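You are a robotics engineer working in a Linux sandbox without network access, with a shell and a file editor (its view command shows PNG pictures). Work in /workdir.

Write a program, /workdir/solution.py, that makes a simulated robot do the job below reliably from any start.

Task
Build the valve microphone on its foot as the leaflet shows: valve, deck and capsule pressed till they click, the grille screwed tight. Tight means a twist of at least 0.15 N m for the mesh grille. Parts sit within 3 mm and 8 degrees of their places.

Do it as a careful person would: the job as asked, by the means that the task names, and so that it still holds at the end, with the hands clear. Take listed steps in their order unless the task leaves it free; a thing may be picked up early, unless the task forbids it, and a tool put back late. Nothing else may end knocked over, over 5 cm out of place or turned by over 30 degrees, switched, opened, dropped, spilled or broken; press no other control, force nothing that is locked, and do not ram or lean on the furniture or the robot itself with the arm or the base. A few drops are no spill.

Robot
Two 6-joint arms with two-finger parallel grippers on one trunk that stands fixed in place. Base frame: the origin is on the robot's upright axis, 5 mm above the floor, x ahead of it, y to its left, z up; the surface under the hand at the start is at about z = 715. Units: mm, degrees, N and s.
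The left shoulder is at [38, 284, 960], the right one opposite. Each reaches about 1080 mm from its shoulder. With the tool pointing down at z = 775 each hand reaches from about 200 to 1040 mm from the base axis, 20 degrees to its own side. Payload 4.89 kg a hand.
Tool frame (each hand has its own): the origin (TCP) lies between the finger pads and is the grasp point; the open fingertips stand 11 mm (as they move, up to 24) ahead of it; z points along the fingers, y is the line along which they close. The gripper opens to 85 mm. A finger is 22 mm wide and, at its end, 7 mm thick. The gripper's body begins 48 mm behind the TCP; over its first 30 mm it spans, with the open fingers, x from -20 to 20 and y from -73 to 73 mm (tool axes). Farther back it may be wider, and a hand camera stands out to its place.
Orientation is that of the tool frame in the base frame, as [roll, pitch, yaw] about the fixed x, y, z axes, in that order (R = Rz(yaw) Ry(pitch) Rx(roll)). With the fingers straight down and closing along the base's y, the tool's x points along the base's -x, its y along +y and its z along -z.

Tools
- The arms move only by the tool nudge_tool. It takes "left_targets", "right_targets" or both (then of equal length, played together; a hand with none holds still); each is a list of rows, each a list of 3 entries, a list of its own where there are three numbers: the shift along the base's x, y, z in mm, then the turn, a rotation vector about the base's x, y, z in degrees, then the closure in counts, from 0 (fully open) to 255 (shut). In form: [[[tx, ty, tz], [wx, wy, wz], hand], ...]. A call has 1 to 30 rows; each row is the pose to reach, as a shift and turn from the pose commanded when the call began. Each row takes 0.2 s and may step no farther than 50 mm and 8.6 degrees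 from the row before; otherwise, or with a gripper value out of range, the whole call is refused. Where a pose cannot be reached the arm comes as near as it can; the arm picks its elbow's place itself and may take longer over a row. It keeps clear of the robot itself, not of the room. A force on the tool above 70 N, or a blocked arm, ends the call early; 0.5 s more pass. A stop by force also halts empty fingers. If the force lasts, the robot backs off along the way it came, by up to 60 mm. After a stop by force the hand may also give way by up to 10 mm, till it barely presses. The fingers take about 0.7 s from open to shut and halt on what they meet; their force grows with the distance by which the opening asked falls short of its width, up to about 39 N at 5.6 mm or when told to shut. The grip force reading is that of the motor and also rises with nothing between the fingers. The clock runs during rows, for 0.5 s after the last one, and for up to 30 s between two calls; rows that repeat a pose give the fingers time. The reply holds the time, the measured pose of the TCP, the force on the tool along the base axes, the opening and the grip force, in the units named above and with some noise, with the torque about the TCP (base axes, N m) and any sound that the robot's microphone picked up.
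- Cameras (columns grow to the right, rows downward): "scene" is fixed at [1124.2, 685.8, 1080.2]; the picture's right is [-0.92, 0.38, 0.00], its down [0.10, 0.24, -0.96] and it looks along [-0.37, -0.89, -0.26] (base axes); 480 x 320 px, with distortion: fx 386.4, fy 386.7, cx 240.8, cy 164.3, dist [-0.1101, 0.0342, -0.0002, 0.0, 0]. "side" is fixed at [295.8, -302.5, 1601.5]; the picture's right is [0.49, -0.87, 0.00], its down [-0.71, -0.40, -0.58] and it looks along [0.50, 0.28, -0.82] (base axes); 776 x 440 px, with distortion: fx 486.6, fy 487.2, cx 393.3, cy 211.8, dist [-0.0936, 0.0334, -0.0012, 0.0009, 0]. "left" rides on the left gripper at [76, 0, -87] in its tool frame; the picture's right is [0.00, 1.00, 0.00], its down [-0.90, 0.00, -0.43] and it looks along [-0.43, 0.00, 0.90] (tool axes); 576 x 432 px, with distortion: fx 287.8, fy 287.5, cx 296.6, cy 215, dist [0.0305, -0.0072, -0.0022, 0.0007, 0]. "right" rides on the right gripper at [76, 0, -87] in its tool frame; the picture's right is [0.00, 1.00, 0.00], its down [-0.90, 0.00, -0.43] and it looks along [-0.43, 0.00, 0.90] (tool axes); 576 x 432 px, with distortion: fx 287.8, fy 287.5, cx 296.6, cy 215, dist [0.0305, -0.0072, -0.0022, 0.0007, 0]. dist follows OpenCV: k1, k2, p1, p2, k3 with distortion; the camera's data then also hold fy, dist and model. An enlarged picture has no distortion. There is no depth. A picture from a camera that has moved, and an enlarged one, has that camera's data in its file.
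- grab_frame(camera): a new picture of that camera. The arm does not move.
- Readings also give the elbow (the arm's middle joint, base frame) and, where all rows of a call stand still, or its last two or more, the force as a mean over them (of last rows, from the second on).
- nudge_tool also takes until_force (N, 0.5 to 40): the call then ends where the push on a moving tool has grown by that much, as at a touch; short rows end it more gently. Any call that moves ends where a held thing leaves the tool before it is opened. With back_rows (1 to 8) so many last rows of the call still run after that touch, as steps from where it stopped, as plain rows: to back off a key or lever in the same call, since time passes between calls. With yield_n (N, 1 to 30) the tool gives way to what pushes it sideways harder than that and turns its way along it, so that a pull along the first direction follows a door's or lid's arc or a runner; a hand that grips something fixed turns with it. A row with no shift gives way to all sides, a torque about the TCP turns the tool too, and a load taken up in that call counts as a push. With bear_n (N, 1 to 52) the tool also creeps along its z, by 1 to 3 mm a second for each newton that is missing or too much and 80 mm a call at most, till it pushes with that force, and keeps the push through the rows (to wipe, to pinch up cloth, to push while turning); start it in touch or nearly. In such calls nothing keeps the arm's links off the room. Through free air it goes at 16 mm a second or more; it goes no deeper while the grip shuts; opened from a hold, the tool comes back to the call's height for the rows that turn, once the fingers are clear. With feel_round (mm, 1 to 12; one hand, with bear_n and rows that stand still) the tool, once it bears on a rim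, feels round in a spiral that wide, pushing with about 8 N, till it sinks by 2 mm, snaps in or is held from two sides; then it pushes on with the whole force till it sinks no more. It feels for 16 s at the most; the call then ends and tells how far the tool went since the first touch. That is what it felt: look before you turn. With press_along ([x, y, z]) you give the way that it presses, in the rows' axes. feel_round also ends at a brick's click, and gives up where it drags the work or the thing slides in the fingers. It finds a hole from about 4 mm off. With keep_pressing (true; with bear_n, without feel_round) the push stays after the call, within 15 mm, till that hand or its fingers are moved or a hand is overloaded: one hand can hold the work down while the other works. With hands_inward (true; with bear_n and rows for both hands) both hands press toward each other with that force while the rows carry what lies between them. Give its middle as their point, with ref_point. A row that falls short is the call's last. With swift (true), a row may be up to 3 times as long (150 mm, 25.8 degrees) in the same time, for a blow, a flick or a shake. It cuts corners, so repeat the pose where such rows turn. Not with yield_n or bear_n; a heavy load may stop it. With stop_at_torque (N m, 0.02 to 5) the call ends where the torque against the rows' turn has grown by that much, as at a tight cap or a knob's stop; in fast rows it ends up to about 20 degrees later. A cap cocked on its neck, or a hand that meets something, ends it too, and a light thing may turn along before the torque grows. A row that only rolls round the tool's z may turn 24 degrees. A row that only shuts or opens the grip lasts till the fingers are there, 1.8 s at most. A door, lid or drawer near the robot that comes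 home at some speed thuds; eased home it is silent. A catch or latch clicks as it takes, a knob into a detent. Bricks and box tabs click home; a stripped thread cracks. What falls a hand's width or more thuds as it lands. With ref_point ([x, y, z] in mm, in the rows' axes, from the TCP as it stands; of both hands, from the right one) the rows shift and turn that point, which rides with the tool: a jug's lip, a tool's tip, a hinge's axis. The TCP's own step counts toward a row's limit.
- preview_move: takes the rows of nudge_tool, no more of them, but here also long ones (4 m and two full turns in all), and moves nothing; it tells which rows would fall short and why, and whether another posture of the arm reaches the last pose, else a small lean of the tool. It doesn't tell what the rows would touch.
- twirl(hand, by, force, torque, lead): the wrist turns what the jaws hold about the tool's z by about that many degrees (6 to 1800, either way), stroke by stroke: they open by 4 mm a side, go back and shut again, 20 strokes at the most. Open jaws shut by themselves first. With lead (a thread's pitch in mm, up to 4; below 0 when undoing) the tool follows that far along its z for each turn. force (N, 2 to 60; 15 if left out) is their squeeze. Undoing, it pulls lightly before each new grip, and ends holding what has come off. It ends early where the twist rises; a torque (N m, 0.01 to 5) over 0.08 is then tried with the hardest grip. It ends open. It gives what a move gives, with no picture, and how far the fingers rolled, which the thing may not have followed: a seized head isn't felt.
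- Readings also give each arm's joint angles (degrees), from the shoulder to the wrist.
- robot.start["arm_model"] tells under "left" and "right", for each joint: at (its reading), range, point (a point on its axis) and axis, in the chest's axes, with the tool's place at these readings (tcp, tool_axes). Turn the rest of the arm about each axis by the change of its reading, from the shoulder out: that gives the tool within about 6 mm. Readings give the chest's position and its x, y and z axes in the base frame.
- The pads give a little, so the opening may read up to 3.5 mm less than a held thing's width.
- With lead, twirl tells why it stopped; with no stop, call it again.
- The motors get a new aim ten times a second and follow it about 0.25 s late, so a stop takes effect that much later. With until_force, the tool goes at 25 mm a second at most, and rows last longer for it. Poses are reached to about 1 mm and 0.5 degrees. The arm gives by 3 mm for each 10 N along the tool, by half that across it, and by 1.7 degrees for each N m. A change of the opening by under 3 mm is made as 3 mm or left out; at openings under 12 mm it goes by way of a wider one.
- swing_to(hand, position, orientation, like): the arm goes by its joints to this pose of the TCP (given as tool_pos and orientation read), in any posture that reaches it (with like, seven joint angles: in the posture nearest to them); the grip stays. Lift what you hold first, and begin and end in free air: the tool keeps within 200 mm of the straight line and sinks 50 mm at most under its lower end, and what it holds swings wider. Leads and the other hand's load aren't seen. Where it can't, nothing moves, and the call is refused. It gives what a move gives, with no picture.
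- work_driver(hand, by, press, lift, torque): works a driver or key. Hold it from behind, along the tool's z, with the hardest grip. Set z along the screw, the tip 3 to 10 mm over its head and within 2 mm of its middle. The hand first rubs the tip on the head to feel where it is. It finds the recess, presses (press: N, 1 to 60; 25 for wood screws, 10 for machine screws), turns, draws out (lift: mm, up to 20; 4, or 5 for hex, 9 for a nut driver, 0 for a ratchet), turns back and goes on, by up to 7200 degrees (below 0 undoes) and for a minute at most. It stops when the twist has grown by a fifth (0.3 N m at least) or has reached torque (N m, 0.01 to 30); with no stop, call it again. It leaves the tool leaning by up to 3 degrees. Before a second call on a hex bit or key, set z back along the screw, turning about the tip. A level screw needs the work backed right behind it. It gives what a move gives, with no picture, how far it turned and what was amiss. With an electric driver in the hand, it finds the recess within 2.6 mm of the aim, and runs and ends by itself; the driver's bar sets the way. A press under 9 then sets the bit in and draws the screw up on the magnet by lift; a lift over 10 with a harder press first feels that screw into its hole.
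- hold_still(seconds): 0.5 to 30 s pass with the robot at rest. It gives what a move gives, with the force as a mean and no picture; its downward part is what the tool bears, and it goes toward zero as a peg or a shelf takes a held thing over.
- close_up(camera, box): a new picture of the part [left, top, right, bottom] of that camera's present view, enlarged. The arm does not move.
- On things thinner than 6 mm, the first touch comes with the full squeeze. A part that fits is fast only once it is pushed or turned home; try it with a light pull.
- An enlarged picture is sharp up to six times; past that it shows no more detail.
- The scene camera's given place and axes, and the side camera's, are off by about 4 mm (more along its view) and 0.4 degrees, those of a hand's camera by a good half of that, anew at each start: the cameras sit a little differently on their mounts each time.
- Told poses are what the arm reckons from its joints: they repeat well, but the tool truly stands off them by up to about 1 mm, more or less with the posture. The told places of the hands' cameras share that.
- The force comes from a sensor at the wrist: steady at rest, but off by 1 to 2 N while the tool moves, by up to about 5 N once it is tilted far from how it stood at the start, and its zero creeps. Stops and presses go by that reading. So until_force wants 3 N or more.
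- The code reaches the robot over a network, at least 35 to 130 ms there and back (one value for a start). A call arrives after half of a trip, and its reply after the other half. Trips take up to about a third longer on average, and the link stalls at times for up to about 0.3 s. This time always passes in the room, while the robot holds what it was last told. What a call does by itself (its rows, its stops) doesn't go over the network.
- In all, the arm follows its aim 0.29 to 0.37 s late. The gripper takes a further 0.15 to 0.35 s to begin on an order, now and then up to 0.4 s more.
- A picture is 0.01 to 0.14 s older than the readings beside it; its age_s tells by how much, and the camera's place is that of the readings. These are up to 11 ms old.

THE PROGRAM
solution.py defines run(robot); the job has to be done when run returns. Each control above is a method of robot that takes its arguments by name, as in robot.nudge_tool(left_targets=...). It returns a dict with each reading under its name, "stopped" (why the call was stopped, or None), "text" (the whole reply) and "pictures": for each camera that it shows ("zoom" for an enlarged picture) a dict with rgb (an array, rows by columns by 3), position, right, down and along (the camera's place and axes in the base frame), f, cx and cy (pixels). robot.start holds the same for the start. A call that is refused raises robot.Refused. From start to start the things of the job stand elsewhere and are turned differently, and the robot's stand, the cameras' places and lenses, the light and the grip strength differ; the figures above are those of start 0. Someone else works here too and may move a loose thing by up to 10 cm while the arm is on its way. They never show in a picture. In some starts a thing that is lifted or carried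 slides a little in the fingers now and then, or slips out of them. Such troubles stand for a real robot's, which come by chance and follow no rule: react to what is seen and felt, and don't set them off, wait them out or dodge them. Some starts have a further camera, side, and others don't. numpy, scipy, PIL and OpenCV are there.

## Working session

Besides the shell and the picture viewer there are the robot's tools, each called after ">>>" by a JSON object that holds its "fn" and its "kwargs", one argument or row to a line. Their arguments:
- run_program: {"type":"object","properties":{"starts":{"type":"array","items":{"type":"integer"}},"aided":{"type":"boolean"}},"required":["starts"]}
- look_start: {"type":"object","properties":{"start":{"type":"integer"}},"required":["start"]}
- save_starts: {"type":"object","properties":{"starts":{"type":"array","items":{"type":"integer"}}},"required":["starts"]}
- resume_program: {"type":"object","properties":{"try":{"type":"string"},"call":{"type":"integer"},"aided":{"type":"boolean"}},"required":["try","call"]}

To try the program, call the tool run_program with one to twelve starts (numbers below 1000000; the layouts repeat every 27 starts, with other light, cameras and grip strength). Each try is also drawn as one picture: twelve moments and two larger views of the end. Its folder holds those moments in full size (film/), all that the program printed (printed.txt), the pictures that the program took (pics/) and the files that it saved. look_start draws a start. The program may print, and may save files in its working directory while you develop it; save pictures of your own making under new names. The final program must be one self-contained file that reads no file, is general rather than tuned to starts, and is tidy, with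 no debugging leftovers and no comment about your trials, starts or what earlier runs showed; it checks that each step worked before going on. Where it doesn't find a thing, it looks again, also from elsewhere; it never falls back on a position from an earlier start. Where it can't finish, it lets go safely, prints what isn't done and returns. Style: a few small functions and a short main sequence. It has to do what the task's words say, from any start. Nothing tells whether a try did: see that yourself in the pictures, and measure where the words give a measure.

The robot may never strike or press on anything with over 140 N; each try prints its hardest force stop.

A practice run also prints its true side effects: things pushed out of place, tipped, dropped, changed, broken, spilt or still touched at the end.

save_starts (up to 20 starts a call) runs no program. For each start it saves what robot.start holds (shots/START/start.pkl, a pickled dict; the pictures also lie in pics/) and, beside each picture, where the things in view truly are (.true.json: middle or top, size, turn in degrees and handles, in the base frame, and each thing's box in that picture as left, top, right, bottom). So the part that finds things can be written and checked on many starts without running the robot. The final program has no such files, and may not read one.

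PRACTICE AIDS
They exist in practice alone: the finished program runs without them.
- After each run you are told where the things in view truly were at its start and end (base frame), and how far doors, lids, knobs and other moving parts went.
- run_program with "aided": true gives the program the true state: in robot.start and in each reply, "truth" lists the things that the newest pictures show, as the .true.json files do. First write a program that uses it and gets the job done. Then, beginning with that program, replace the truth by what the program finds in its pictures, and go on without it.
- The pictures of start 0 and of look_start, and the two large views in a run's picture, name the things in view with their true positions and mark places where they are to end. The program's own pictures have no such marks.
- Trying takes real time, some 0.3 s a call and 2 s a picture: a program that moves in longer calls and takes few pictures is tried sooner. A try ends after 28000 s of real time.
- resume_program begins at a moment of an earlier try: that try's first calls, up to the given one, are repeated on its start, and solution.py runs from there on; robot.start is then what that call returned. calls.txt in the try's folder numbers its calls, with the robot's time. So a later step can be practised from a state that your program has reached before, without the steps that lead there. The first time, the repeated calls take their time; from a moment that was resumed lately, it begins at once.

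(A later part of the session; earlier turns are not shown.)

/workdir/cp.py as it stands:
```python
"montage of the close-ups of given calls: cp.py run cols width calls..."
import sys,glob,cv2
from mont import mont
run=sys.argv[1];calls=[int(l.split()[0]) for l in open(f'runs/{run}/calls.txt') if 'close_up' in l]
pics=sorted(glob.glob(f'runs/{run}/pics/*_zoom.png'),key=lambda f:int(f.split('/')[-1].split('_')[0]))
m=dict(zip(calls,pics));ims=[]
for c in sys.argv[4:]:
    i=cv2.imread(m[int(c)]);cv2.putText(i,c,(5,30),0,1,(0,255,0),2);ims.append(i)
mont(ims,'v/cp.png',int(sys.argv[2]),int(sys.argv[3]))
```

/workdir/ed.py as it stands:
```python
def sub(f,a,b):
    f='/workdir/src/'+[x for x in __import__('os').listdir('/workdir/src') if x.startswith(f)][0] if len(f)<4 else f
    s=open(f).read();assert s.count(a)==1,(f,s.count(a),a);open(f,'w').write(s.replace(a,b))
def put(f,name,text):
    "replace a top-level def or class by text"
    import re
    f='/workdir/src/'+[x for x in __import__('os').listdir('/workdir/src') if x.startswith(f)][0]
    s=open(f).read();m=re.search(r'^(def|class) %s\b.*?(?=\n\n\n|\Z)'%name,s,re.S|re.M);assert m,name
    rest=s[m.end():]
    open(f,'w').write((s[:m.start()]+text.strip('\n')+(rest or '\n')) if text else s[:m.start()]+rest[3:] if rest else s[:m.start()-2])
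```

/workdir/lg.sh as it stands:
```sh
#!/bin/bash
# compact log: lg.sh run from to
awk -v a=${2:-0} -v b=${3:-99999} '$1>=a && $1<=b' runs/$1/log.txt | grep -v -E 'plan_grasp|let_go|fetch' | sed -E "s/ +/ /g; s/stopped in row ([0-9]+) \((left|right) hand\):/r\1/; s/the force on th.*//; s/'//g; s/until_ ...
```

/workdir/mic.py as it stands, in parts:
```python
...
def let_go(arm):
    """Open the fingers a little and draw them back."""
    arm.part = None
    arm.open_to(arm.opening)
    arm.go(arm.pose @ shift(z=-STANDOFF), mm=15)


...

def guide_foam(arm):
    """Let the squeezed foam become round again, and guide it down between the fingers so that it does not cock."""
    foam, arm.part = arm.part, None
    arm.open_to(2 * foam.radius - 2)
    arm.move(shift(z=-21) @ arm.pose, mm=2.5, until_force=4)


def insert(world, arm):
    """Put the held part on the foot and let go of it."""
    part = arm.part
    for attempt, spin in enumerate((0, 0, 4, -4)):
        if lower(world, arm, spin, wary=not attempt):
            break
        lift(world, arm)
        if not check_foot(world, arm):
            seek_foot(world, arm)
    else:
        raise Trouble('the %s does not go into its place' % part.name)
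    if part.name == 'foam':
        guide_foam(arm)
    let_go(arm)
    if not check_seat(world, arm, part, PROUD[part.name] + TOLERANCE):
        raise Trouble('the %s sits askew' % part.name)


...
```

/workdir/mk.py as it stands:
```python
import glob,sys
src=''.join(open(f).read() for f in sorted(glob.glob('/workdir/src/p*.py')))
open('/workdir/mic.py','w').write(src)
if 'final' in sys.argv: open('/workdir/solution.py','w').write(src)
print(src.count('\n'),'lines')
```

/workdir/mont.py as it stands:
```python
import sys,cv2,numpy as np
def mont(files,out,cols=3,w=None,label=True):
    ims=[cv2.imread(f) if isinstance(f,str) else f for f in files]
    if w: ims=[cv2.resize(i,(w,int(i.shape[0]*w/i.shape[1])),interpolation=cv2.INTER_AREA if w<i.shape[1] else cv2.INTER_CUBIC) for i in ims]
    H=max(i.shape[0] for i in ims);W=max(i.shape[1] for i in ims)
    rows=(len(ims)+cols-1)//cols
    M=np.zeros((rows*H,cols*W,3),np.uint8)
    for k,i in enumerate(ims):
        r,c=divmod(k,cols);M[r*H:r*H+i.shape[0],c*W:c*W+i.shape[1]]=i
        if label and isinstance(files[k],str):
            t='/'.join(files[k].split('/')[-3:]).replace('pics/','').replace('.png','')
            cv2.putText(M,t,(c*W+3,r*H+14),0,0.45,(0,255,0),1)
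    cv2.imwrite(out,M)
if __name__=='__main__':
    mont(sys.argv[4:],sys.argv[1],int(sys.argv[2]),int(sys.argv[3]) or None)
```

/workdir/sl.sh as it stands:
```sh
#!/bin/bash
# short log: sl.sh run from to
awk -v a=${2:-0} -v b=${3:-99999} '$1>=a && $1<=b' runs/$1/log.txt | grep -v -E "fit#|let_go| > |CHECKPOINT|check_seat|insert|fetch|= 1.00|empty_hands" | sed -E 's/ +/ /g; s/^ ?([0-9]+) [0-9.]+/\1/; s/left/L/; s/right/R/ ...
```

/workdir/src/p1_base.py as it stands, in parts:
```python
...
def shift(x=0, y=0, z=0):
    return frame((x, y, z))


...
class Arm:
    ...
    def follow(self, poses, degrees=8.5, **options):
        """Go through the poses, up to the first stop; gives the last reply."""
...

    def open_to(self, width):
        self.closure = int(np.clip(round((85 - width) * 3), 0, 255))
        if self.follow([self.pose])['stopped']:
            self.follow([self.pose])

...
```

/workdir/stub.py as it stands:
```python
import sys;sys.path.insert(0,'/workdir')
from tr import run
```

>>> {"fn": "resume_program", "kwargs": {
  "try": "093_start26",
  "call": 278
}}

```text
start 26: the program ran to its end; ended at 439 s after 5 calls; force stops 0; side effects: vm deck is still touched; picture: runs/094_start26/film.png
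truly, at the start (base frame, mm): transformer can middle [896.0, 176.0, 723.0], turned 54.0 degrees; round circuit card middle [722.0, 71.0, 719.0], turned -44.0 degrees; trim ring middle [589.0, -65.0, 717.0], turned 125.0 degrees; body tube middle [710.0, -176.0, 768.0], turned 171.0 degrees; foam windscreen middle [812.0, -204.0, 751.0], turned -130.0 degrees; miniature valve middle [853.0, 16.0, 748.0], turned -130.0 degrees; capsule deck middle [687.0, -14.0, 729.0], turned 46.0 degrees; microphone capsule middle [919.0, -121.0, 734.0], turned -49.0 degrees; mesh grille middle [611.0, -241.0, 744.0], turned 64.0 degrees; coiled lead middle [837.0, -617.0, 1121.0], turned -40.0 degrees; yellow duster middle [720.0, -431.0, 729.0], its own corners [[661.0, -504.0, 712.0], [716.0, -413.0, 712.0], [832.0, -399.0, 712.0], [718.0, -535.0, 712.0]], 30% lying open; microphone foot middle [784.0, -68.0, 795.0], turned -130.0 degrees; microphone job board middle [804.0, -84.0, 717.0], turned -130.0 degrees; microphone leaflet middle [1076.0, -247.0, 844.0], turned -124.0 degrees
truly, at the end (base frame, mm): transformer can middle [785.0, -68.0, 789.0], turned 76.0 degrees; round circuit card middle [785.0, -68.0, 808.0], turned -130.0 degrees; trim ring middle [589.0, -65.0, 717.0], turned 125.0 degrees; body tube middle [710.0, -176.0, 768.0], turned 171.0 degrees; foam windscreen middle [812.0, -204.0, 751.0], turned -130.0 degrees; miniature valve middle [785.0, -68.0, 828.0], turned -106.0 degrees; capsule deck middle [784.0, -68.0, 871.0], turned -129.0 degrees; microphone capsule middle [919.0, -121.0, 734.0], turned -49.0 degrees; mesh grille middle [612.0, -241.0, 744.0], turned 64.0 degrees; microphone foot middle [784.0, -68.0, 795.0], turned -130.0 degrees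; microphone job board middle [804.0, -84.0, 717.0], turned -130.0 degrees; capsule holder middle [933.0, -50.0, 729.0], turned -130.0 degrees; microphone leaflet middle [1076.0, -247.0, 844.0], turned -124.0 degrees; yellow duster middle [720.0, -431.0, 729.0], its own corners [[661.0, -504.0, 712.0], [716.0, -413.0, 712.0], [832.0, -399.0, 712.0], [718.0, -535.0, 712.0]], 30% lying open
time: 436.9
left_tool_pos: [479.9, 350.7, 1100.2]
left_orientation: [179.9, 0.0, 179.9]
left_contact_force: [-0.7, -0.6, -0.3]
left_wrist_torque: [0.07, -0.1, 0.0]
left_width: 85.2
left_finger_force: 0.2
left_joint angles: [-8.9, -11.8, 0.0, 106.7, 95.0, 90.0, -9.0]
left_elbow: [-24.0, 399.9, 1376.0]
right_tool_pos: [784.0, -66.5, 887.7]
right_orientation: [179.6, -0.3, -56.4]
right_contact_force: [0.5, -1.1, 0.3]
right_wrist_torque: [0.11, 0.05, -0.01]
right_width: 42.0
right_finger_force: 73.3
right_joint angles: [16.6, 48.7, 0.0, 57.6, 106.0, 90.4, -107.0]
right_elbow: [363.8, -322.1, 1239.9]
right joints allow a turn about the tool's z of: [280.0, -60.0]
chest position: [0.1, 0.0, 960.0]
chest axes: [[1.0, 0.0, 0.0], [0.0, 1.0, 0.0], [0.0, 0.0, 1.0]]
stopped in row 5 (right hand): the force on the tool changed by as much as was asked; the commanded pose now lies on the row's line, as
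time: 438.5
left_tool_pos: [479.9, 350.7, 1100.2]
left_orientation: [179.9, 0.0, 179.9]
left_contact_force: [-0.7, -0.8, -0.3]
left_mean force: [-0.82, -0.65, -0.44]
left_wrist_torque: [0.1, -0.1, 0.0]
left_width: 85.2
left_finger_force: 0.0
left_joint angles: [-8.9, -11.8, 0.0, 106.7, 95.0, 90.0, -9.0]
left_elbow: [-24.0, 399.9, 1376.0]
right_tool_pos: [784.0, -66.4, 887.7]
right_orientation: [17
```

```bash
cd /workdir && cat > solution.py <<'E'
def run(robot):
    print([l for l in robot.start['text'].split('\n') if not l.startswith(('left','chest'))])
    robot.close_up(camera='right',box=[196,170,396,320])
    robot.grab_frame(camera='right')
E
```

```text
(no output)
```

>>> {"fn": "resume_program", "kwargs": {
  "try": "093_start26",
  "call": 279
}}

```text
start 26: the program ran to its end; ended at 438 s after 2 calls; force stops 0; side effects: vm deck is still touched; picture: runs/095_start26/film.png
truly, at the start (base frame, mm): transformer can middle [896.0, 176.0, 723.0], turned 54.0 degrees; round circuit card middle [722.0, 71.0, 719.0], turned -44.0 degrees; trim ring middle [589.0, -65.0, 717.0], turned 125.0 degrees; body tube middle [710.0, -176.0, 768.0], turned 171.0 degrees; foam windscreen middle [812.0, -204.0, 751.0], turned -130.0 degrees; miniature valve middle [853.0, 16.0, 748.0], turned -130.0 degrees; capsule deck middle [687.0, -14.0, 729.0], turned 46.0 degrees; microphone capsule middle [919.0, -121.0, 734.0], turned -49.0 degrees; mesh grille middle [611.0, -241.0, 744.0], turned 64.0 degrees; coiled lead middle [837.0, -617.0, 1121.0], turned -40.0 degrees; yellow duster middle [720.0, -431.0, 729.0], its own corners [[661.0, -504.0, 712.0], [716.0, -413.0, 712.0], [832.0, -399.0, 712.0], [718.0, -535.0, 712.0]],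 30% lying open; microphone foot middle [784.0, -68.0, 795.0], turned -130.0 degrees; microphone job board middle [804.0, -84.0, 717.0], turned -130.0 degrees; microphone leaflet middle [1076.0, -247.0, 844.0], turned -124.0 degrees
truly, at the end (base frame, mm): transformer can middle [785.0, -68.0, 789.0], turned 76.0 degrees; round circuit card middle [785.0, -68.0, 808.0], turned -130.0 degrees; trim ring middle [589.0, -65.0, 717.0], turned 125.0 degrees; body tube middle [710.0, -176.0, 768.0], turned 171.0 degrees; foam windscreen middle [812.0, -204.0, 751.0], turned -130.0 degrees; miniature valve middle [785.0, -68.0, 828.0], turned -106.0 degrees; capsule deck middle [783.0, -68.0, 876.0], turned -129.0 degrees; microphone capsule middle [919.0, -121.0, 734.0], turned -49.0 degrees; mesh grille middle [612.0, -241.0, 744.0], turned 64.0 degrees; microphone foot middle [784.0, -68.0, 795.0], turned -130.0 degrees; microphone job board middle [804.0, -84.0, 717.0], turned -130.0 degrees; capsule holder middle [932.0, -50.0, 729.0], turned -130.0 degrees; microphone leaflet middle [1076.0, -247.0, 844.0], turned -124.0 degrees; yellow duster middle [720.0, -431.0, 729.0], its own corners [[661.0, -504.0, 712.0], [716.0, -413.0, 712.0], [832.0, -399.0, 712.0], [718.0, -535.0, 712.0]], 30% lying open
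['time: 438.1', 'right_tool_pos: [784.4, -66.3, 887.6]', 'right_orientation: [-180.0, -0.3, -56.4]', 'right_contact_force: [2.1, 1.2, -1.1]', 'right_mean force: [2.07, 0.65, -0.82]', 'right_wrist_torque: [0.08, -0.02, 0.0]', 'right_width: 53.6', 'right_finger_force: 0.0', 'right_joint angles: [16.5, 48.6, 0.0, 57.8, 106.5, 90.3, -107.1]', 'right_elbow: [364.2, -321.8, 1241.2]', "right joints allow a turn about the tool's z of: [280.0, -60.0]"]
```

```bash
cd /workdir && ls runs/095_start26/pics | tail -8; python3 mont.py v/a.png 2 620 $(ls runs/095_start26/pics/*_zoom.png | tail -1) $(ls runs/095_start26/pics/*_right.png | tail -1)
```

```text
317_zoom.json
317_zoom.png
318_right.json
318_right.png
```

View /workdir/v/a.png

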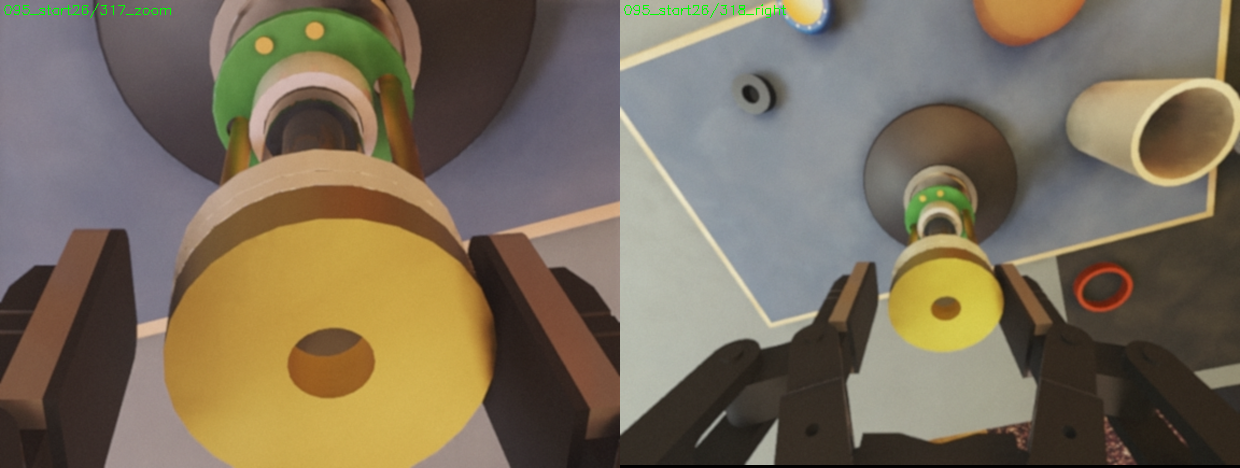

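```bash
cd /workdir && cat > solution.py <<'E'
def run(robot):
    def show(tag,r):
        p=robot.close_up(camera='right',box=[196,170,396,320])
        t=p['truth']
        t=t if isinstance(t,list) else t.get('things',t)
        d=[x for x in t if 'deck' in x['name']]
        print(tag,r['right_tool_pos'],r['right_contact_force'],r['right_wrist_torque'],r['right_width'],r['right_finger_force'],[l for l in r['text'].split('\n') if 'heard' in l],d if tag=='s' else [(x.get('centre'),x.get('yaw'),x.get('tilt')) for x in d])
    show('s',robot.start)
    for c in (145,135,126,116,106,95,95):
        r=robot.nudge_tool(right_targets=[[[0,0,0],[0,0,0],c]]);show(c,r)
E
```

```text
(no output)
```

>>> {"fn": "resume_program", "kwargs": {
  "try": "093_start26",
  "call": 278,
  "aided": true
}}

```text
start 26: the program ran to its end; ended at 447 s after 15 calls; force stops 0; side effects: none; picture: runs/096_start26/film.png
truly, at the start (base frame, mm): transformer can middle [896.0, 176.0, 723.0], turned 54.0 degrees; round circuit card middle [722.0, 71.0, 719.0], turned -44.0 degrees; trim ring middle [589.0, -65.0, 717.0], turned 125.0 degrees; body tube middle [710.0, -176.0, 768.0], turned 171.0 degrees; foam windscreen middle [812.0, -204.0, 751.0], turned -130.0 degrees; miniature valve middle [853.0, 16.0, 748.0], turned -130.0 degrees; capsule deck middle [687.0, -14.0, 729.0], turned 46.0 degrees; microphone capsule middle [919.0, -121.0, 734.0], turned -49.0 degrees; mesh grille middle [611.0, -241.0, 744.0], turned 64.0 degrees; coiled lead middle [837.0, -617.0, 1121.0], turned -40.0 degrees; yellow duster middle [720.0, -431.0, 729.0], its own corners [[661.0, -504.0, 712.0], [716.0, -413.0, 712.0], [832.0, -399.0, 712.0], [718.0, -535.0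, 712.0]], 30% lying open; microphone foot middle [784.0, -68.0, 795.0], turned -130.0 degrees; microphone job board middle [804.0, -84.0, 717.0], turned -130.0 degrees; microphone leaflet middle [1076.0, -247.0, 844.0], turned -124.0 degrees
truly, at the end (base frame, mm): transformer can middle [785.0, -68.0, 789.0], turned 76.0 degrees; round circuit card middle [785.0, -68.0, 808.0], turned -130.0 degrees; trim ring middle [589.0, -65.0, 717.0], turned 125.0 degrees; body tube middle [710.0, -176.0, 768.0], turned 171.0 degrees; foam windscreen middle [812.0, -204.0, 751.0], turned -130.0 degrees; miniature valve middle [785.0, -68.0, 828.0], turned -106.0 degrees; capsule deck middle [784.0, -68.0, 871.0], turned -131.0 degrees; microphone capsule middle [919.0, -121.0, 734.0], turned -49.0 degrees; mesh grille middle [612.0, -241.0, 744.0], turned 64.0 degrees; microphone foot middle [784.0, -68.0, 795.0], turned -130.0 degrees; microphone job board middle [804.0, -84.0, 717.0], turned -130.0 degrees; capsule holder middle [932.0, -50.0, 729.0], turned -130.0 degrees; microphone leaflet middle [1076.0, -247.0, 844.0], turned -124.0 degrees; yellow duster middle [720.0, -431.0, 729.0], its own corners [[661.0, -504.0, 712.0], [716.0, -413.0, 712.0], [832.0, -399.0, 712.0], [718.0, -535.0, 712.0]], 30% lying open
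s [784.0, -66.5, 887.7] [0.5, -1.1, 0.3] [0.11, 0.05, -0.01] 42.0 73.3 [] [{'name': 'capsule deck', 'centre': [784.0, -68.0, 871.0], 'size': [42.0, 42.0, 19.0], 'yaw': -129.0, 'tilt': 0, 'foot_top_z': [861.0, 881.0]}]
145 [784.0, -66.5, 887.7] [0.6, -1.1, -0.1] [0.13, 0.09, -0.01] 42.0 46.5 [] [([784.0, -68.0, 871.0], -129.0, 0)]
135 [784.1, -66.8, 887.7] [-0.1, -0.9, -0.1] [0.08, 0.03, -0.01] 42.0 21.2 [] [([784.0, -68.0, 871.0], -129.0, 0)]
126 [784.3, -66.5, 887.8] [1.7, 0.0, -1.0] [0.1, 0.04, -0.01] 43.9 0.2 [] [([784.0, -68.0, 871.0], -129.0, 0)]
116 [784.5, -66.4, 887.5] [1.7, 1.3, -1.6] [0.04, -0.02, 0.0] 47.2 0.1 [] [([784.0, -68.0, 871.0], -129.0, 1)]
106 [783.8, -67.1, 887.4] [0.1, 0.0, -0.5] [-0.03, 0.03, -0.01] 50.1 0.1 [] [([784.0, -68.0, 871.0], -131.0, 0)]
95 [783.8, -67.1, 887.4] [0.4, -0.4, -0.5] [0.01, 0.07, 0.0] 53.2 0.0 [] [([784.0, -68.0, 871.0], -131.0, 0)]
95 [783.8, -67.1, 887.4] [-0.1, -0.2, -0.4] [-0.01, 0.0, -0.02] 53.2 0.1 [] [([784.0, -68.0, 871.0], -131.0, 0)]
```

```bash
cd /workdir && cat > solution.py <<'E'
def run(robot):
    def show(tag,r):
        p=robot.close_up(camera='right',box=[196,170,396,320])
        t=p['truth']
        t=t if isinstance(t,list) else t.get('things',t)
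        d=[x for x in t if 'deck' in x['name']]
        print(tag,r['right_tool_pos'],r['right_contact_force'],r['right_width'],r['right_finger_force'],[l for l in r['text'].split('\n') if 'heard' in l],[(x.get('centre'),x.get('yaw'),x.get('tilt')) for x in d])
    def n(*rows,**k): return robot.nudge_tool(right_targets=[[[0,0,z],[0,0,0],c] for z,c in rows],**k)
    show('fast+down',n((0,95),(-3,95),(-3,95),(-3,95)))
    show('up',n((3,95)))
    for k in range(3):
        show('shut',n((0,255)))
        show('47',n((0,116)))
        show('53',n((0,95)))
E
```

```text
(no output)
```

>>> {"fn": "resume_program", "kwargs": {
  "try": "093_start26",
  "call": 278,
  "aided": true
}}

```text
start 26: the program ran to its end; ended at 454 s after 22 calls; force stops 0; side effects: none; picture: runs/097_start26/film.png
truly, at the start (base frame, mm): transformer can middle [896.0, 176.0, 723.0], turned 54.0 degrees; round circuit card middle [722.0, 71.0, 719.0], turned -44.0 degrees; trim ring middle [589.0, -65.0, 717.0], turned 125.0 degrees; body tube middle [710.0, -176.0, 768.0], turned 171.0 degrees; foam windscreen middle [812.0, -204.0, 751.0], turned -130.0 degrees; miniature valve middle [853.0, 16.0, 748.0], turned -130.0 degrees; capsule deck middle [687.0, -14.0, 729.0], turned 46.0 degrees; microphone capsule middle [919.0, -121.0, 734.0], turned -49.0 degrees; mesh grille middle [611.0, -241.0, 744.0], turned 64.0 degrees; coiled lead middle [837.0, -617.0, 1121.0], turned -40.0 degrees; yellow duster middle [720.0, -431.0, 729.0], its own corners [[661.0, -504.0, 712.0], [716.0, -413.0, 712.0], [832.0, -399.0, 712.0], [718.0, -535.0, 712.0]], 30% lying open; microphone foot middle [784.0, -68.0, 795.0], turned -130.0 degrees; microphone job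 board middle [804.0, -84.0, 717.0], turned -130.0 degrees; microphone leaflet middle [1076.0, -247.0, 844.0], turned -124.0 degrees
truly, at the end (base frame, mm): transformer can middle [785.0, -68.0, 789.0], turned 76.0 degrees; round circuit card middle [785.0, -68.0, 808.0], turned -130.0 degrees; trim ring middle [589.0, -65.0, 717.0], turned 125.0 degrees; body tube middle [710.0, -176.0, 768.0], turned 171.0 degrees; foam windscreen middle [812.0, -204.0, 751.0], turned -130.0 degrees; miniature valve middle [785.0, -68.0, 828.0], turned -106.0 degrees; capsule deck middle [784.0, -68.0, 871.0], turned -131.0 degrees; microphone capsule middle [919.0, -121.0, 734.0], turned -49.0 degrees; mesh grille middle [612.0, -241.0, 744.0], turned 64.0 degrees; microphone foot middle [784.0, -68.0, 795.0], turned -130.0 degrees; microphone job board middle [804.0, -84.0, 717.0], turned -130.0 degrees; capsule holder middle [932.0, -50.0, 729.0], turned -130.0 degrees; microphone leaflet middle [1076.0, -247.0, 844.0], turned -124.0 degrees; yellow duster middle [720.0, -431.0, 729.0], its own corners [[661.0, -504.0, 712.0], [716.0, -413.0, 712.0], [832.0, -399.0, 712.0], [718.0, -535.0, 712.0]], 30% lying open
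fast+down [784.0, -67.1, 884.6] [0.6, -0.3, -0.9] 53.6 0.1 [] [([784.0, -68.0, 871.0], -129.0, 0)]
up [784.1, -67.2, 887.7] [0.2, -0.3, -0.5] 53.6 0.0 [] [([784.0, -68.0, 871.0], -129.0, 0)]
shut [784.0, -67.1, 887.9] [0.0, -0.4, -0.7] 42.0 73.1 [] [([784.0, -68.0, 871.0], -129.0, 0)]
47 [784.0, -67.1, 887.8] [0.2, -0.4, -0.8] 47.6 0.1 [] [([784.0, -68.0, 872.0], -129.0, 0)]
53 [784.0, -67.1, 887.8] [-0.1, -0.5, -0.5] 53.6 0.1 [] [([784.0, -68.0, 871.0], -130.0, 0)]
shut [784.0, -67.1, 888.0] [0.1, -0.3, -0.3] 42.0 73.3 [] [([784.0, -68.0, 871.0], -130.0, 0)]
47 [784.0, -67.1, 887.8] [0.0, -0.4, -1.1] 47.6 0.2 [] [([784.0, -68.0, 872.0], -130.0, 0)]
53 [784.0, -67.1, 887.9] [0.0, -0.4, -0.6] 53.6 0.1 [] [([784.0, -68.0, 871.0], -130.0, 0)]
shut [784.0, -67.1, 888.1] [-0.1, -0.4, -0.4] 42.0 72.2 [] [([784.0, -68.0, 871.0], -130.0, 0)]
47 [784.0, -67.0, 888.1] [-0.5, -0.7, -0.3] 46.4 0.1 [] [([784.0, -68.0, 871.0], -131.0, 0)]
53 [784.0, -67.1, 888.1] [-0.3, -0.7, 0.0] 53.6 0.0 [] [([784.0, -68.0, 871.0], -131.0, 0)]
```

```bash
cd /workdir && python3 - <<'E'
from ed import *
sub('p1',"""    def open_to(self, width):
        self.closure = int(np.clip(round((85 - width) * 3), 0, 255))
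        if self.follow([self.pose])['stopped']:
""","""    def open_to(self, width, sink=0):
        self.closure = int(np.clip(round((85 - width) * 3), 0, 255))
        if self.follow([shift(z=-sink) @ self.pose])['stopped']:
""")
sub('p9','''def insert(world, arm):''','''def peel_off(arm):
    """Open by steps while the hand sinks, so that a pad that clings cannot lift the part off."""
    width, arm.part = arm.width, None
    for gap in (3, 8, 14, 22):
        arm.opening = width + gap
        arm.open_to(arm.opening, sink=1.6)


def insert(world, arm):''')
sub('p9',"""        guide_foam(arm)
    let_go(arm)""","""        guide_foam(arm)
    elif part.name in ('deck', 'grille'):
        peel_off(arm)
    let_go(arm)""")
E
python3 mk.py; cp stub.py solution.py; python3 -c "import mic"
```

```text
1879 lines
```

>>> {"fn": "run_program", "kwargs": {
  "starts": [20,22,25,26,47,49,52,53]
}}

```text
start 20: the program ran to its end; ended at 1047 s after 628 calls; force stops 0; side effects: none; picture: runs/098_start20/film.png
truly, at the start (base frame, mm): transformer can middle [778.0, 279.0, 739.0], turned -68.0 degrees; round circuit card middle [1106.0, 247.0, 748.0], turned -115.0 degrees; trim ring middle [809.0, 129.0, 746.0], turned 136.0 degrees; body tube middle [662.0, 214.0, 751.0], turned -139.0 degrees; foam windscreen middle [885.0, 77.0, 766.0], turned -137.0 degrees; miniature valve middle [948.0, 278.0, 763.0], turned -137.0 degrees; capsule deck middle [964.0, 100.0, 750.0], turned -117.0 degrees; microphone capsule middle [974.0, 434.0, 738.0], turned 55.0 degrees; mesh grille middle [661.0, -52.0, 751.0], turned -24.0 degrees; yellow duster middle [763.0, -142.0, 746.0], its own corners [[695.0, -207.0, 729.0], [762.0, -124.0, 729.0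], [879.0, -125.0, 729.0], [749.0, -246.0, 729.0]], 30% lying open; coiled lead middle [856.0, -342.0, 1138.0], turned -47.0 degrees; microphone foot middle [874.0, 209.0, 805.0], turned -137.0 degrees; microphone job board middle [891.0, 191.0, 735.0], turned -137.0 degrees
truly, at the end (base frame, mm): transformer can middle [874.0, 209.0, 800.0], turned -7.0 degrees; round circuit card middle [874.0, 209.0, 817.0], turned -138.0 degrees; trim ring middle [874.0, 209.0, 788.0], turned 122.0 degrees; body tube middle [874.0, 210.0, 833.0], turned 103.0 degrees; foam windscreen middle [874.0, 209.0, 913.0], turned -60.0 degrees; miniature valve middle [874.0, 209.0, 835.0], turned 168.0 degrees; capsule deck middle [874.0, 209.0, 873.0], turned -137.0 degrees; microphone capsule middle [874.0, 209.0, 884.0], turned 55.0 degrees; mesh grille middle [874.0, 209.0, 898.0], turned 64.0 degrees
Mishap: the can has been moved
built 9 t 1046.8 real 1302 gril@507 foam@592 MB 278

start 22: the program ran to its end; ended at 908 s after 525 calls; force stops 0; side effects: none; picture: runs/098_start22/film.png
truly, at the start (base frame, mm): transformer can middle [1025.0, -338.0, 736.0], turned 151.0 degrees; round circuit card middle [998.0, -210.0, 732.0], turned -13.0 degrees; trim ring middle [742.0, -115.0, 730.0], turned 77.0 degrees; body tube middle [540.0, -266.0, 766.0], turned 144.0 degrees; foam windscreen middle [713.0, -404.0, 762.0], turned 175.0 degrees; miniature valve middle [912.0, -317.0, 758.0], turned 175.0 degrees; capsule deck middle [974.0, -468.0, 745.0], turned 180.0 degrees; microphone capsule middle [836.0, -178.0, 734.0], turned -87.0 degrees; mesh grille middle [597.0, -365.0, 761.0], turned -97.0 degrees; yellow duster middle [471.0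, -458.0, 742.0], its own corners [[378.0, -450.0, 726.0], [484.0, -445.0, 726.0], [561.0, -533.0, 726.0], [384.0, -516.0, 726.0]], 30% lying open; coiled lead middle [383.0, -660.0, 1135.0], turned -95.0 degrees
truly, at the end (base frame, mm): transformer can middle [808.0, -308.0, 796.0], turned 134.0 degrees; round circuit card middle [808.0, -308.0, 814.0], turned -6.0 degrees; trim ring middle [808.0, -308.0, 784.0], turned 87.0 degrees; body tube middle [808.0, -308.0, 831.0], turned 153.0 degrees; foam windscreen middle [808.0, -309.0, 912.0], turned -156.0 degrees; miniature valve middle [808.0, -308.0, 832.0], turned -91.0 degrees; capsule deck middle [808.0, -308.0, 871.0], turned 174.0 degrees; microphone capsule middle [808.0, -308.0, 883.0], turned -87.0 degrees; mesh grille middle [808.0, -308.0, 897.0], turned 53.0 degrees; coiled lead middle [383.0, -660.0, 1135.0], turned -95.0 degrees; yellow duster middle [471.0, -458.0, 742.0], its own corners [[378.0, -450.0, 726.0], [484.0, -445.0, 726.0], [561.0, -533.0, 726.0], [384.0, -516.0, 726.0]], 30% lying open
Mishap: the foam did not go home
built 9 t 907.8 real 1029 gril@360 foam@446 MB 255

start 25: the program ran to its end; ended at 1398 s after 861 calls; force stops 0; side effects: none; picture: runs/098_start25/film.png
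truly, at the start (base frame, mm): transformer can middle [923.0, 149.0, 737.0], turned -110.0 degrees; round circuit card middle [755.0, 0.0, 733.0], turned 100.0 degrees; trim ring middle [659.0, -121.0, 726.0], turned 112.0 degrees; body tube middle [793.0, -132.0, 768.0], turned 123.0 degrees; foam windscreen middle [881.0, -160.0, 752.0], turned -136.0 degrees; miniature valve middle [934.0, 44.0, 748.0], turned -136.0 degrees; capsule deck middle [782.0, 73.0, 722.0], turned -65.0 degrees; microphone capsule middle [1007.0, 165.0, 723.0], turned 154.0 degrees; mesh grille middle [680.0, -187.0, 737.0], turned 136.0 degrees; yellow duster middle [761.0, -380.0, 731.0], its own corners [[695.0, -447.0, 714.0], [759.0, -362.0, 714.0], [876.0, -360.0, 714.0], [749.0, -484.0, 714.0]], 30% lying open; coiled lead middle [858.0, -578.0, 1123.0], turned -46.0 degrees; microphone foot middle [863.0, -26.0, 793.0], turned -136.0 degrees; microphone job board middle [881.0, -44.0, 719.0], turned -136.0 degrees
truly, at the end (base frame, mm): transformer can middle [863.0, -26.0, 787.0], turned -26.0 degrees; round circuit card middle [863.0, -26.0, 805.0], turned -136.0 degrees; trim ring middle [863.0, -26.0, 775.0], turned -151.0 degrees; body tube middle [863.0, -26.0, 822.0], turned 129.0 degrees; foam windscreen middle [863.0, -25.0, 904.0], turned -135.0 degrees; miniature valve middle [862.0, -26.0, 823.0], turned -65.0 degrees; capsule deck middle [863.0, -26.0, 863.0], turned -137.0 degrees; microphone capsule middle [863.0, -26.0, 875.0], turned 142.0 degrees; mesh grille middle [863.0, -26.0, 889.0], turned 162.0 degrees
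Mishap: the deck cannot be put there with this grip
Mishap: the deck slipped out of the fingers
Mishap: the grille slipped out of the fingers
built 9 t 1397.9 real 1695 gril@544 foam@828 MB 288

start 26: the program ran to its end; ended at 894 s after 534 calls; force stops 0; side effects: none; picture: runs/098_start26/film.png
truly, at the start (base frame, mm): transformer can middle [896.0, 176.0, 723.0], turned 54.0 degrees; round circuit card middle [722.0, 71.0, 719.0], turned -44.0 degrees; trim ring middle [589.0, -65.0, 717.0], turned 125.0 degrees; body tube middle [710.0, -176.0, 768.0], turned 171.0 degrees; foam windscreen middle [812.0, -204.0, 751.0], turned -130.0 degrees; miniature valve middle [853.0, 16.0, 748.0], turned -130.0 degrees; capsule deck middle [687.0, -14.0, 729.0], turned 46.0 degrees; microphone capsule middle [919.0, -121.0, 734.0], turned -49.0 degrees; mesh grille middle [611.0, -241.0, 744.0], turned 64.0 degrees; coiled lead middle [837.0, -617.0, 1121.0], turned -40.0 degrees; yellow duster middle [720.0, -431.0, 729.0], its own corners [[661.0, -504.0, 712.0], [716.0, -413.0, 712.0], [832.0, -399.0, 712.0], [718.0, -535.0, 712.0]], 30% lying open; microphone foot middle [784.0, -68.0, 795.0], turned -130.0 degrees; microphone job board middle [804.0, -84.0, 717.0], turned -130.0 degrees; microphone leaflet middle [1076.0, -247.0, 844.0], turned -124.0 degrees
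truly, at the end (base frame, mm): transformer can middle [785.0, -67.0, 789.0], turned 78.0 degrees; round circuit card middle [785.0, -67.0, 808.0], turned -130.0 degrees; trim ring middle [785.0, -67.0, 776.0], turned 144.0 degrees; body tube middle [785.0, -66.0, 826.0], turned 140.0 degrees; foam windscreen middle [784.0, -67.0, 913.0], turned -131.0 degrees; miniature valve middle [785.0, -67.0, 828.0], turned -104.0 degrees; capsule deck middle [785.0, -67.0, 870.0], turned 50.0 degrees; microphone capsule middle [785.0, -67.0, 882.0], turned -48.0 degrees; mesh grille middle [785.0, -67.0, 897.0], turned 29.0 degrees
built 9 t 894.4 real 1002 gril@409 foam@499 MB 252

start 47: the program ran to its end; ended at 1368 s after 812 calls; force stops 0; side effects: none; picture: runs/098_start47/film.png
truly, at the start (base frame, mm): transformer can middle [777.0, 280.0, 739.0], turned -68.0 degrees; round circuit card middle [1106.0, 247.0, 748.0], turned -115.0 degrees; trim ring middle [809.0, 129.0, 746.0], turned 136.0 degrees; body tube middle [654.0, 223.0, 751.0], turned -139.0 degrees; foam windscreen middle [885.0, 77.0, 766.0], turned -137.0 degrees; miniature valve middle [948.0, 278.0, 763.0], turned -137.0 degrees; capsule deck middle [964.0, 101.0, 750.0], turned -118.0 degrees; microphone capsule middle [974.0, 434.0, 738.0], turned 55.0 degrees; mesh grille middle [675.0, -6.0, 752.0], turned -33.0 degrees; yellow duster middle [763.0, -142.0, 746.0], its own corners [[695.0, -207.0, 729.0], [762.0, -124.0, 729.0], [879.0, -125.0, 729.0], [749.0, -246.0, 729.0]], 30% lying open; coiled lead middle [856.0, -342.0, 1138.0], turned -47.0 degrees
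truly, at the end (base frame, mm): transformer can middle [875.0, 207.0, 800.0], turned -137.0 degrees; round circuit card middle [876.0, 206.0, 817.0], turned -138.0 degrees; trim ring middle [876.0, 207.0, 788.0], turned 139.0 degrees; body tube middle [875.0, 207.0, 833.0], turned 102.0 degrees; foam windscreen middle [876.0, 206.0, 912.0], turned 178.0 degrees; miniature valve middle [876.0, 206.0, 835.0], turned -172.0 degrees; capsule deck middle [875.0, 207.0, 873.0], turned -137.0 degrees; microphone capsule middle [875.0, 207.0, 884.0], turned 53.0 degrees; mesh grille middle [875.0, 207.0, 898.0], turned -95.0 degrees
Mishap: the card has been moved
Mishap: the deck came loose under the grille
Mishap: the foam is not on the foot
built 9 t 1367.8 real 1731 gril@476 foam@666 MB 295

start 49: the program ran to its end; ended at 828 s after 594 calls; force stops 0; side effects: none; picture: runs/098_start49/film.png
truly, at the start (base frame, mm): transformer can middle [1027.0, -337.0, 736.0], turned 150.0 degrees; round circuit card middle [998.0, -210.0, 732.0], turned -13.0 degrees; trim ring middle [742.0, -115.0, 730.0], turned 77.0 degrees; body tube middle [540.0, -266.0, 766.0], turned 144.0 degrees; foam windscreen middle [714.0, -404.0, 762.0], turned 175.0 degrees; miniature valve middle [912.0, -317.0, 758.0], turned 175.0 degrees; capsule deck middle [974.0, -468.0, 745.0], turned 180.0 degrees; microphone capsule middle [836.0, -177.0, 734.0], turned -87.0 degrees; mesh grille middle [597.0, -365.0, 761.0], turned -97.0 degrees; yellow duster middle [471.0, -458.0, 742.0], its own corners [[378.0, -450.0, 726.0], [484.0, -445.0, 726.0], [561.0, -533.0, 726.0], [384.0, -516.0, 726.0]], 30% lying open; coiled lead middle [383.0, -660.0, 1135.0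], turned -95.0 degrees; microphone foot middle [808.0, -308.0, 802.0], turned 175.0 degrees; microphone job board middle [805.0, -332.0, 730.0], turned 175.0 degrees
truly, at the end (base frame, mm): transformer can middle [808.0, -308.0, 796.0], turned 127.0 degrees; round circuit card middle [808.0, -308.0, 814.0], turned -5.0 degrees; trim ring middle [808.0, -307.0, 784.0], turned 84.0 degrees; body tube middle [808.0, -308.0, 831.0], turned 143.0 degrees; foam windscreen middle [714.0, -404.0, 762.0], turned 175.0 degrees; miniature valve middle [808.0, -308.0, 832.0], turned 62.0 degrees; capsule deck middle [808.0, -308.0, 871.0], turned -6.0 degrees; microphone capsule middle [808.0, -308.0, 883.0], turned -85.0 degrees; mesh grille middle [602.0, -156.0, 750.0], turned -60.0 degrees; microphone foot middle [808.0, -308.0, 802.0], turned 175.0 degrees; microphone job board middle [805.0, -332.0, 730.0], turned 175.0 degrees; yellow duster middle [471.0, -458.0, 742.0], its own corners [[378.0, -450.0, 726.0], [484.0, -445.0, 726.0], [561.0, -533.0, 726.0], [384.0, -516.0, 726.0]], 30% lying open; capsule holder middle [903.0, -417.0, 741.0], turned 175.0 degrees
Mishap: the grille does not sit in the fingers as it should
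Mishap: the grille has been moved
Mishap: stopped in row 5 (right hand): the arm was blocked; the commanded pose is now the measured one
Mishap: the grille is not where it was
EXC RuntimeError('too many mishaps')
built 7 t 827.0 real 970 tube@366 gril@394 MB 285

start 52: the program ran to its end; ended at 1292 s after 722 calls; force stops 0; side effects: none; picture: runs/098_start52/film.png
truly, at the start (base frame, mm): transformer can middle [923.0, 149.0, 737.0], turned -110.0 degrees; round circuit card middle [755.0, 0.0, 733.0], turned 100.0 degrees; trim ring middle [659.0, -121.0, 726.0], turned 112.0 degrees; body tube middle [793.0, -132.0, 768.0], turned 123.0 degrees; foam windscreen middle [881.0, -160.0, 752.0], turned -136.0 degrees; miniature valve middle [934.0, 44.0, 748.0], turned -136.0 degrees; capsule deck middle [782.0, 73.0, 722.0], turned -65.0 degrees; microphone capsule middle [1007.0, 165.0, 723.0], turned 154.0 degrees; mesh grille middle [643.0, -224.0, 738.0], turned -140.0 degrees; yellow duster middle [761.0, -380.0, 731.0], its own corners [[695.0, -447.0, 714.0], [759.0, -362.0, 714.0], [876.0, -360.0, 714.0], [749.0, -484.0, 714.0]], 30% lying open; coiled lead middle [858.0, -578.0, 1123.0], turned -46.0 degrees; microphone foot middle [863.0, -26.0, 793.0], turned -136.0 degrees; microphone job board middle [881.0, -44.0, 719.0], turned -136.0 degrees
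truly, at the end (base frame, mm): transformer can middle [864.0, -26.0, 787.0], turned -27.0 degrees; round circuit card middle [864.0, -26.0, 805.0], turned -135.0 degrees; trim ring middle [864.0, -27.0, 775.0], turned -156.0 degrees; body tube middle [864.0, -26.0, 822.0], turned 132.0 degrees; foam windscreen middle [865.0, -25.0, 904.0], turned -141.0 degrees; miniature valve middle [864.0, -26.0, 823.0], turned -71.0 degrees; capsule deck middle [864.0, -26.0, 863.0], turned 43.0 degrees; microphone capsule middle [864.0, -26.0, 875.0], turned 145.0 degrees; mesh grille middle [864.0, -26.0, 889.0], turned -76.0 degrees
Mishap: the deck cannot be put there with this grip
Mishap: the deck cannot be put there with this grip
Mishap: the deck cannot be put there with this grip
built 9 t 1291.7 real 1526 gril@553 foam@689 MB 280

start 53: the program ran to its end; ended at 1217 s after 748 calls; force stops 0; side effects: none; picture: runs/098_start53/film.png
truly, at the start (base frame, mm): transformer can middle [896.0, 176.0, 723.0], turned 54.0 degrees; round circuit card middle [722.0, 71.0, 719.0], turned -44.0 degrees; trim ring middle [589.0, -65.0, 717.0], turned 125.0 degrees; body tube middle [710.0, -176.0, 768.0], turned 171.0 degrees; foam windscreen middle [812.0, -204.0, 751.0], turned -130.0 degrees; miniature valve middle [853.0, 16.0, 748.0], turned -130.0 degrees; capsule deck middle [687.0, -14.0, 729.0], turned 46.0 degrees; microphone capsule middle [919.0, -121.0, 734.0], turned -49.0 degrees; mesh grille middle [611.0, -238.0, 738.0], turned 62.0 degrees; yellow duster middle [720.0, -431.0, 729.0], its own corners [[661.0, -504.0, 712.0], [716.0, -413.0, 712.0], [832.0, -399.0, 712.0], [719.0, -535.0, 712.0]], 30% lying open; microphone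 foot middle [784.0, -68.0, 795.0], turned -130.0 degrees; microphone job board middle [804.0, -84.0, 717.0], turned -130.0 degrees; coiled lead middle [837.0, -617.0, 1121.0], turned -40.0 degrees
truly, at the end (base frame, mm): transformer can middle [785.0, -68.0, 789.0], turned 121.0 degrees; round circuit card middle [785.0, -68.0, 808.0], turned -131.0 degrees; trim ring middle [785.0, -68.0, 776.0], turned 137.0 degrees; body tube middle [785.0, -67.0, 826.0], turned 175.0 degrees; foam windscreen middle [785.0, -68.0, 913.0], turned -128.0 degrees; miniature valve middle [785.0, -68.0, 828.0], turned -109.0 degrees; capsule deck middle [785.0, -68.0, 870.0], turned -132.0 degrees; microphone capsule middle [785.0, -68.0, 882.0], turned -47.0 degrees; mesh grille middle [785.0, -68.0, 897.0], turned 25.0 degrees
Mishap: the can has been moved
built 9 t 1217.1 real 1506 gril@497 foam@711 MB 289
```

```bash
cd /workdir; W=200 ./lg.sh 098_start49 394 600 | grep -v fit_nearby; echo; ./sl.sh 098_start52 240 520
```

```text
 394 623.3 CHECKPOINT grille MB 248 real 745
 394 623.3 ===== grille
 394 623.3 examine right grille
 400 636.8 fit#161 examine grille 2 0.70 [-0.01 -0.01 0.] [0. -0. -0.] sw 0.35
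 400 636.8 pick right grille grip(tilt 0 cost 6) 1.00
 403 639.7 fit#162 pick grille 1 0.71 [0.14 -0.13 -0.07] [0. -0. -0.] sw 0.31
 403 639.7 fit#164 pick grille 3 0.68 [0.08 -0.06 -0.06] [0. -0. -0.] sw 0.30
 407 646.3 fit#165 fit_in_hand grille 1 0.71 [0.07 -0.36 0.54] [0. -0.05 -0.] sw 0.63
 407 646.3 fit#166 fit_in_hand grille 1 0.71 [-0.17 -0.36 0.85] [0.01 -0.05 -0.] sw 0.31
 408 648.9 insert right
 408 648.9 lower right
 411 652.6 fit#167 fit_in_hand grille 1 0.25 [1.93 -0.8 -0.46] [-0.02 0.51 0.] sw 0.57
 411 652.6 fit#168 fit_in_hand grille 1 0.33 [-4.51 -1.66 -3.04] [0.36 2.73 0.] sw 0.63
 411 652.6 !! Lost the grille does not sit in the fingers as it should 
 411 652.6 empty_hands
 413 656.1 set_down right
 415 661.0 > r {uf: 4} [688.0,-147.1,777.9] F [0.0,0.1,0.5] M [0.03,-0.08,-0.04] w 47.3 r8 the force on t
 416 662.1 > r {uf: 3} [688.0,-147.1,777.9] F [0.1,0.2,0.7] M [0.0,-0.02,-0.04] w 47.3 r3 the force on t
 419 666.3 find_parts
 493 724.3 = 1.00
 493 724.3 ===== grille
 493 724.3 examine right grille
 498 744.4 fit#174 examine grille 2 0.77 [0. -0.01 0.] [-0. 0. -0.] sw 0.49
 498 744.4 pick right grille grip(tilt 8 cost 6) 1.00
 501 750.7 fit#175 pick grille 1 0.02 [-0.66 0.26 0.23] [0. -0. 0.] sw 0.87
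 501 750.7 !! Lost the grille has been moved 
 501 750.7 empty_hands
 505 755.4 seek_foot right
 510 765.2 > r {} [820.1,-380.6,1107.8] F [-0.2,-0.5,0.3] M [0.03,-0.04,-0.05] w 85.3 r5 the arm was blocked; the commanded pose is now the measured one
 511 766.6 !! Trouble r5 the arm was blocked; the commanded pose is now the measured one 
 511 766.6 empty_hands
 513 768.4 ===== grille
 513 768.4 examine right grille
 518 778.5 fit#181 examine grille 2 0.04 [-0.1 -0.15 0.6] [-0. -0. 0.] sw -2.99
 518 778.5 !! Lost the grille is not where it was 
 518 778.5 empty_hands
 520 780.6 find_parts
 594 827.0 = 1.00
 594 827.0 Traceback (most recent call last):

242 ===== deck|242 examine L deck|247 pick L deck 8/10 f1|255 show_underside L|259 lower L|259 !! NoWay the deck cannot be put there with this grip |260 set_down L|267 ===== deck|268 examine L deck|273 pick L deck 15/10 f1|281 show_underside L|285 lower L|285 !! NoWay the deck cannot be put there with this grip |286 set_down L|293 seek_foot L|308 find_parts|381 ===== deck|382 examine L deck|387 pick L deck -15/10 f1|395 show_underside L|399 lower L|399 !! NoWay the deck cannot be put there with this grip |400 set_down L|407 ===== deck|408 examine L deck|413 pick L deck -8/11 f1|421 show_underside L|425 lower L|448 press L deck|459 ===== capsule|459 examine L capsule|465 pick L capsule 22/13 f1|473 lower L|485 press L capsule|494 ===== ring|495 examine L ring|500 pick L ring 42/19 f1|509 lower L
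```

```bash
cd /workdir && cat tq.sh; ./tq.sh 098_start25 098_start53 098_start47 2>&1 | cut -c1-1500
```

```text
#!/bin/bash
# compact torque log of the screwing: bear force : z : Mz
grep -h -E "bear_n|heard|=====|!!" runs/$1/log.txt | sed -n "${2:-1},\$p" | python3 -c "
import sys,re
out=[];last=None
for l in sys.stdin:
    m=re.search(r\"bear_n': (\d+).*?\[(.*?)\] F \[(.*?)\] M \[(.*?)\]\",l);h=re.findall(r'heard: (\w+)',l)
    if m:
        if m[1]!=last: out.append('| %sN z%s'%(m[1],m[2].split(', ')[2]))
        last=m[1];out.append(m[4].split(', ')[2].replace('0.','.')+('*' if 'stopped' in l else ''))
    elif not h: out.append('\n'+' '.join(l.split()[2:9]));last=None
    out+=h
print(*out)"
sed: -e expression #1, char 4: unknown command: '_'
```

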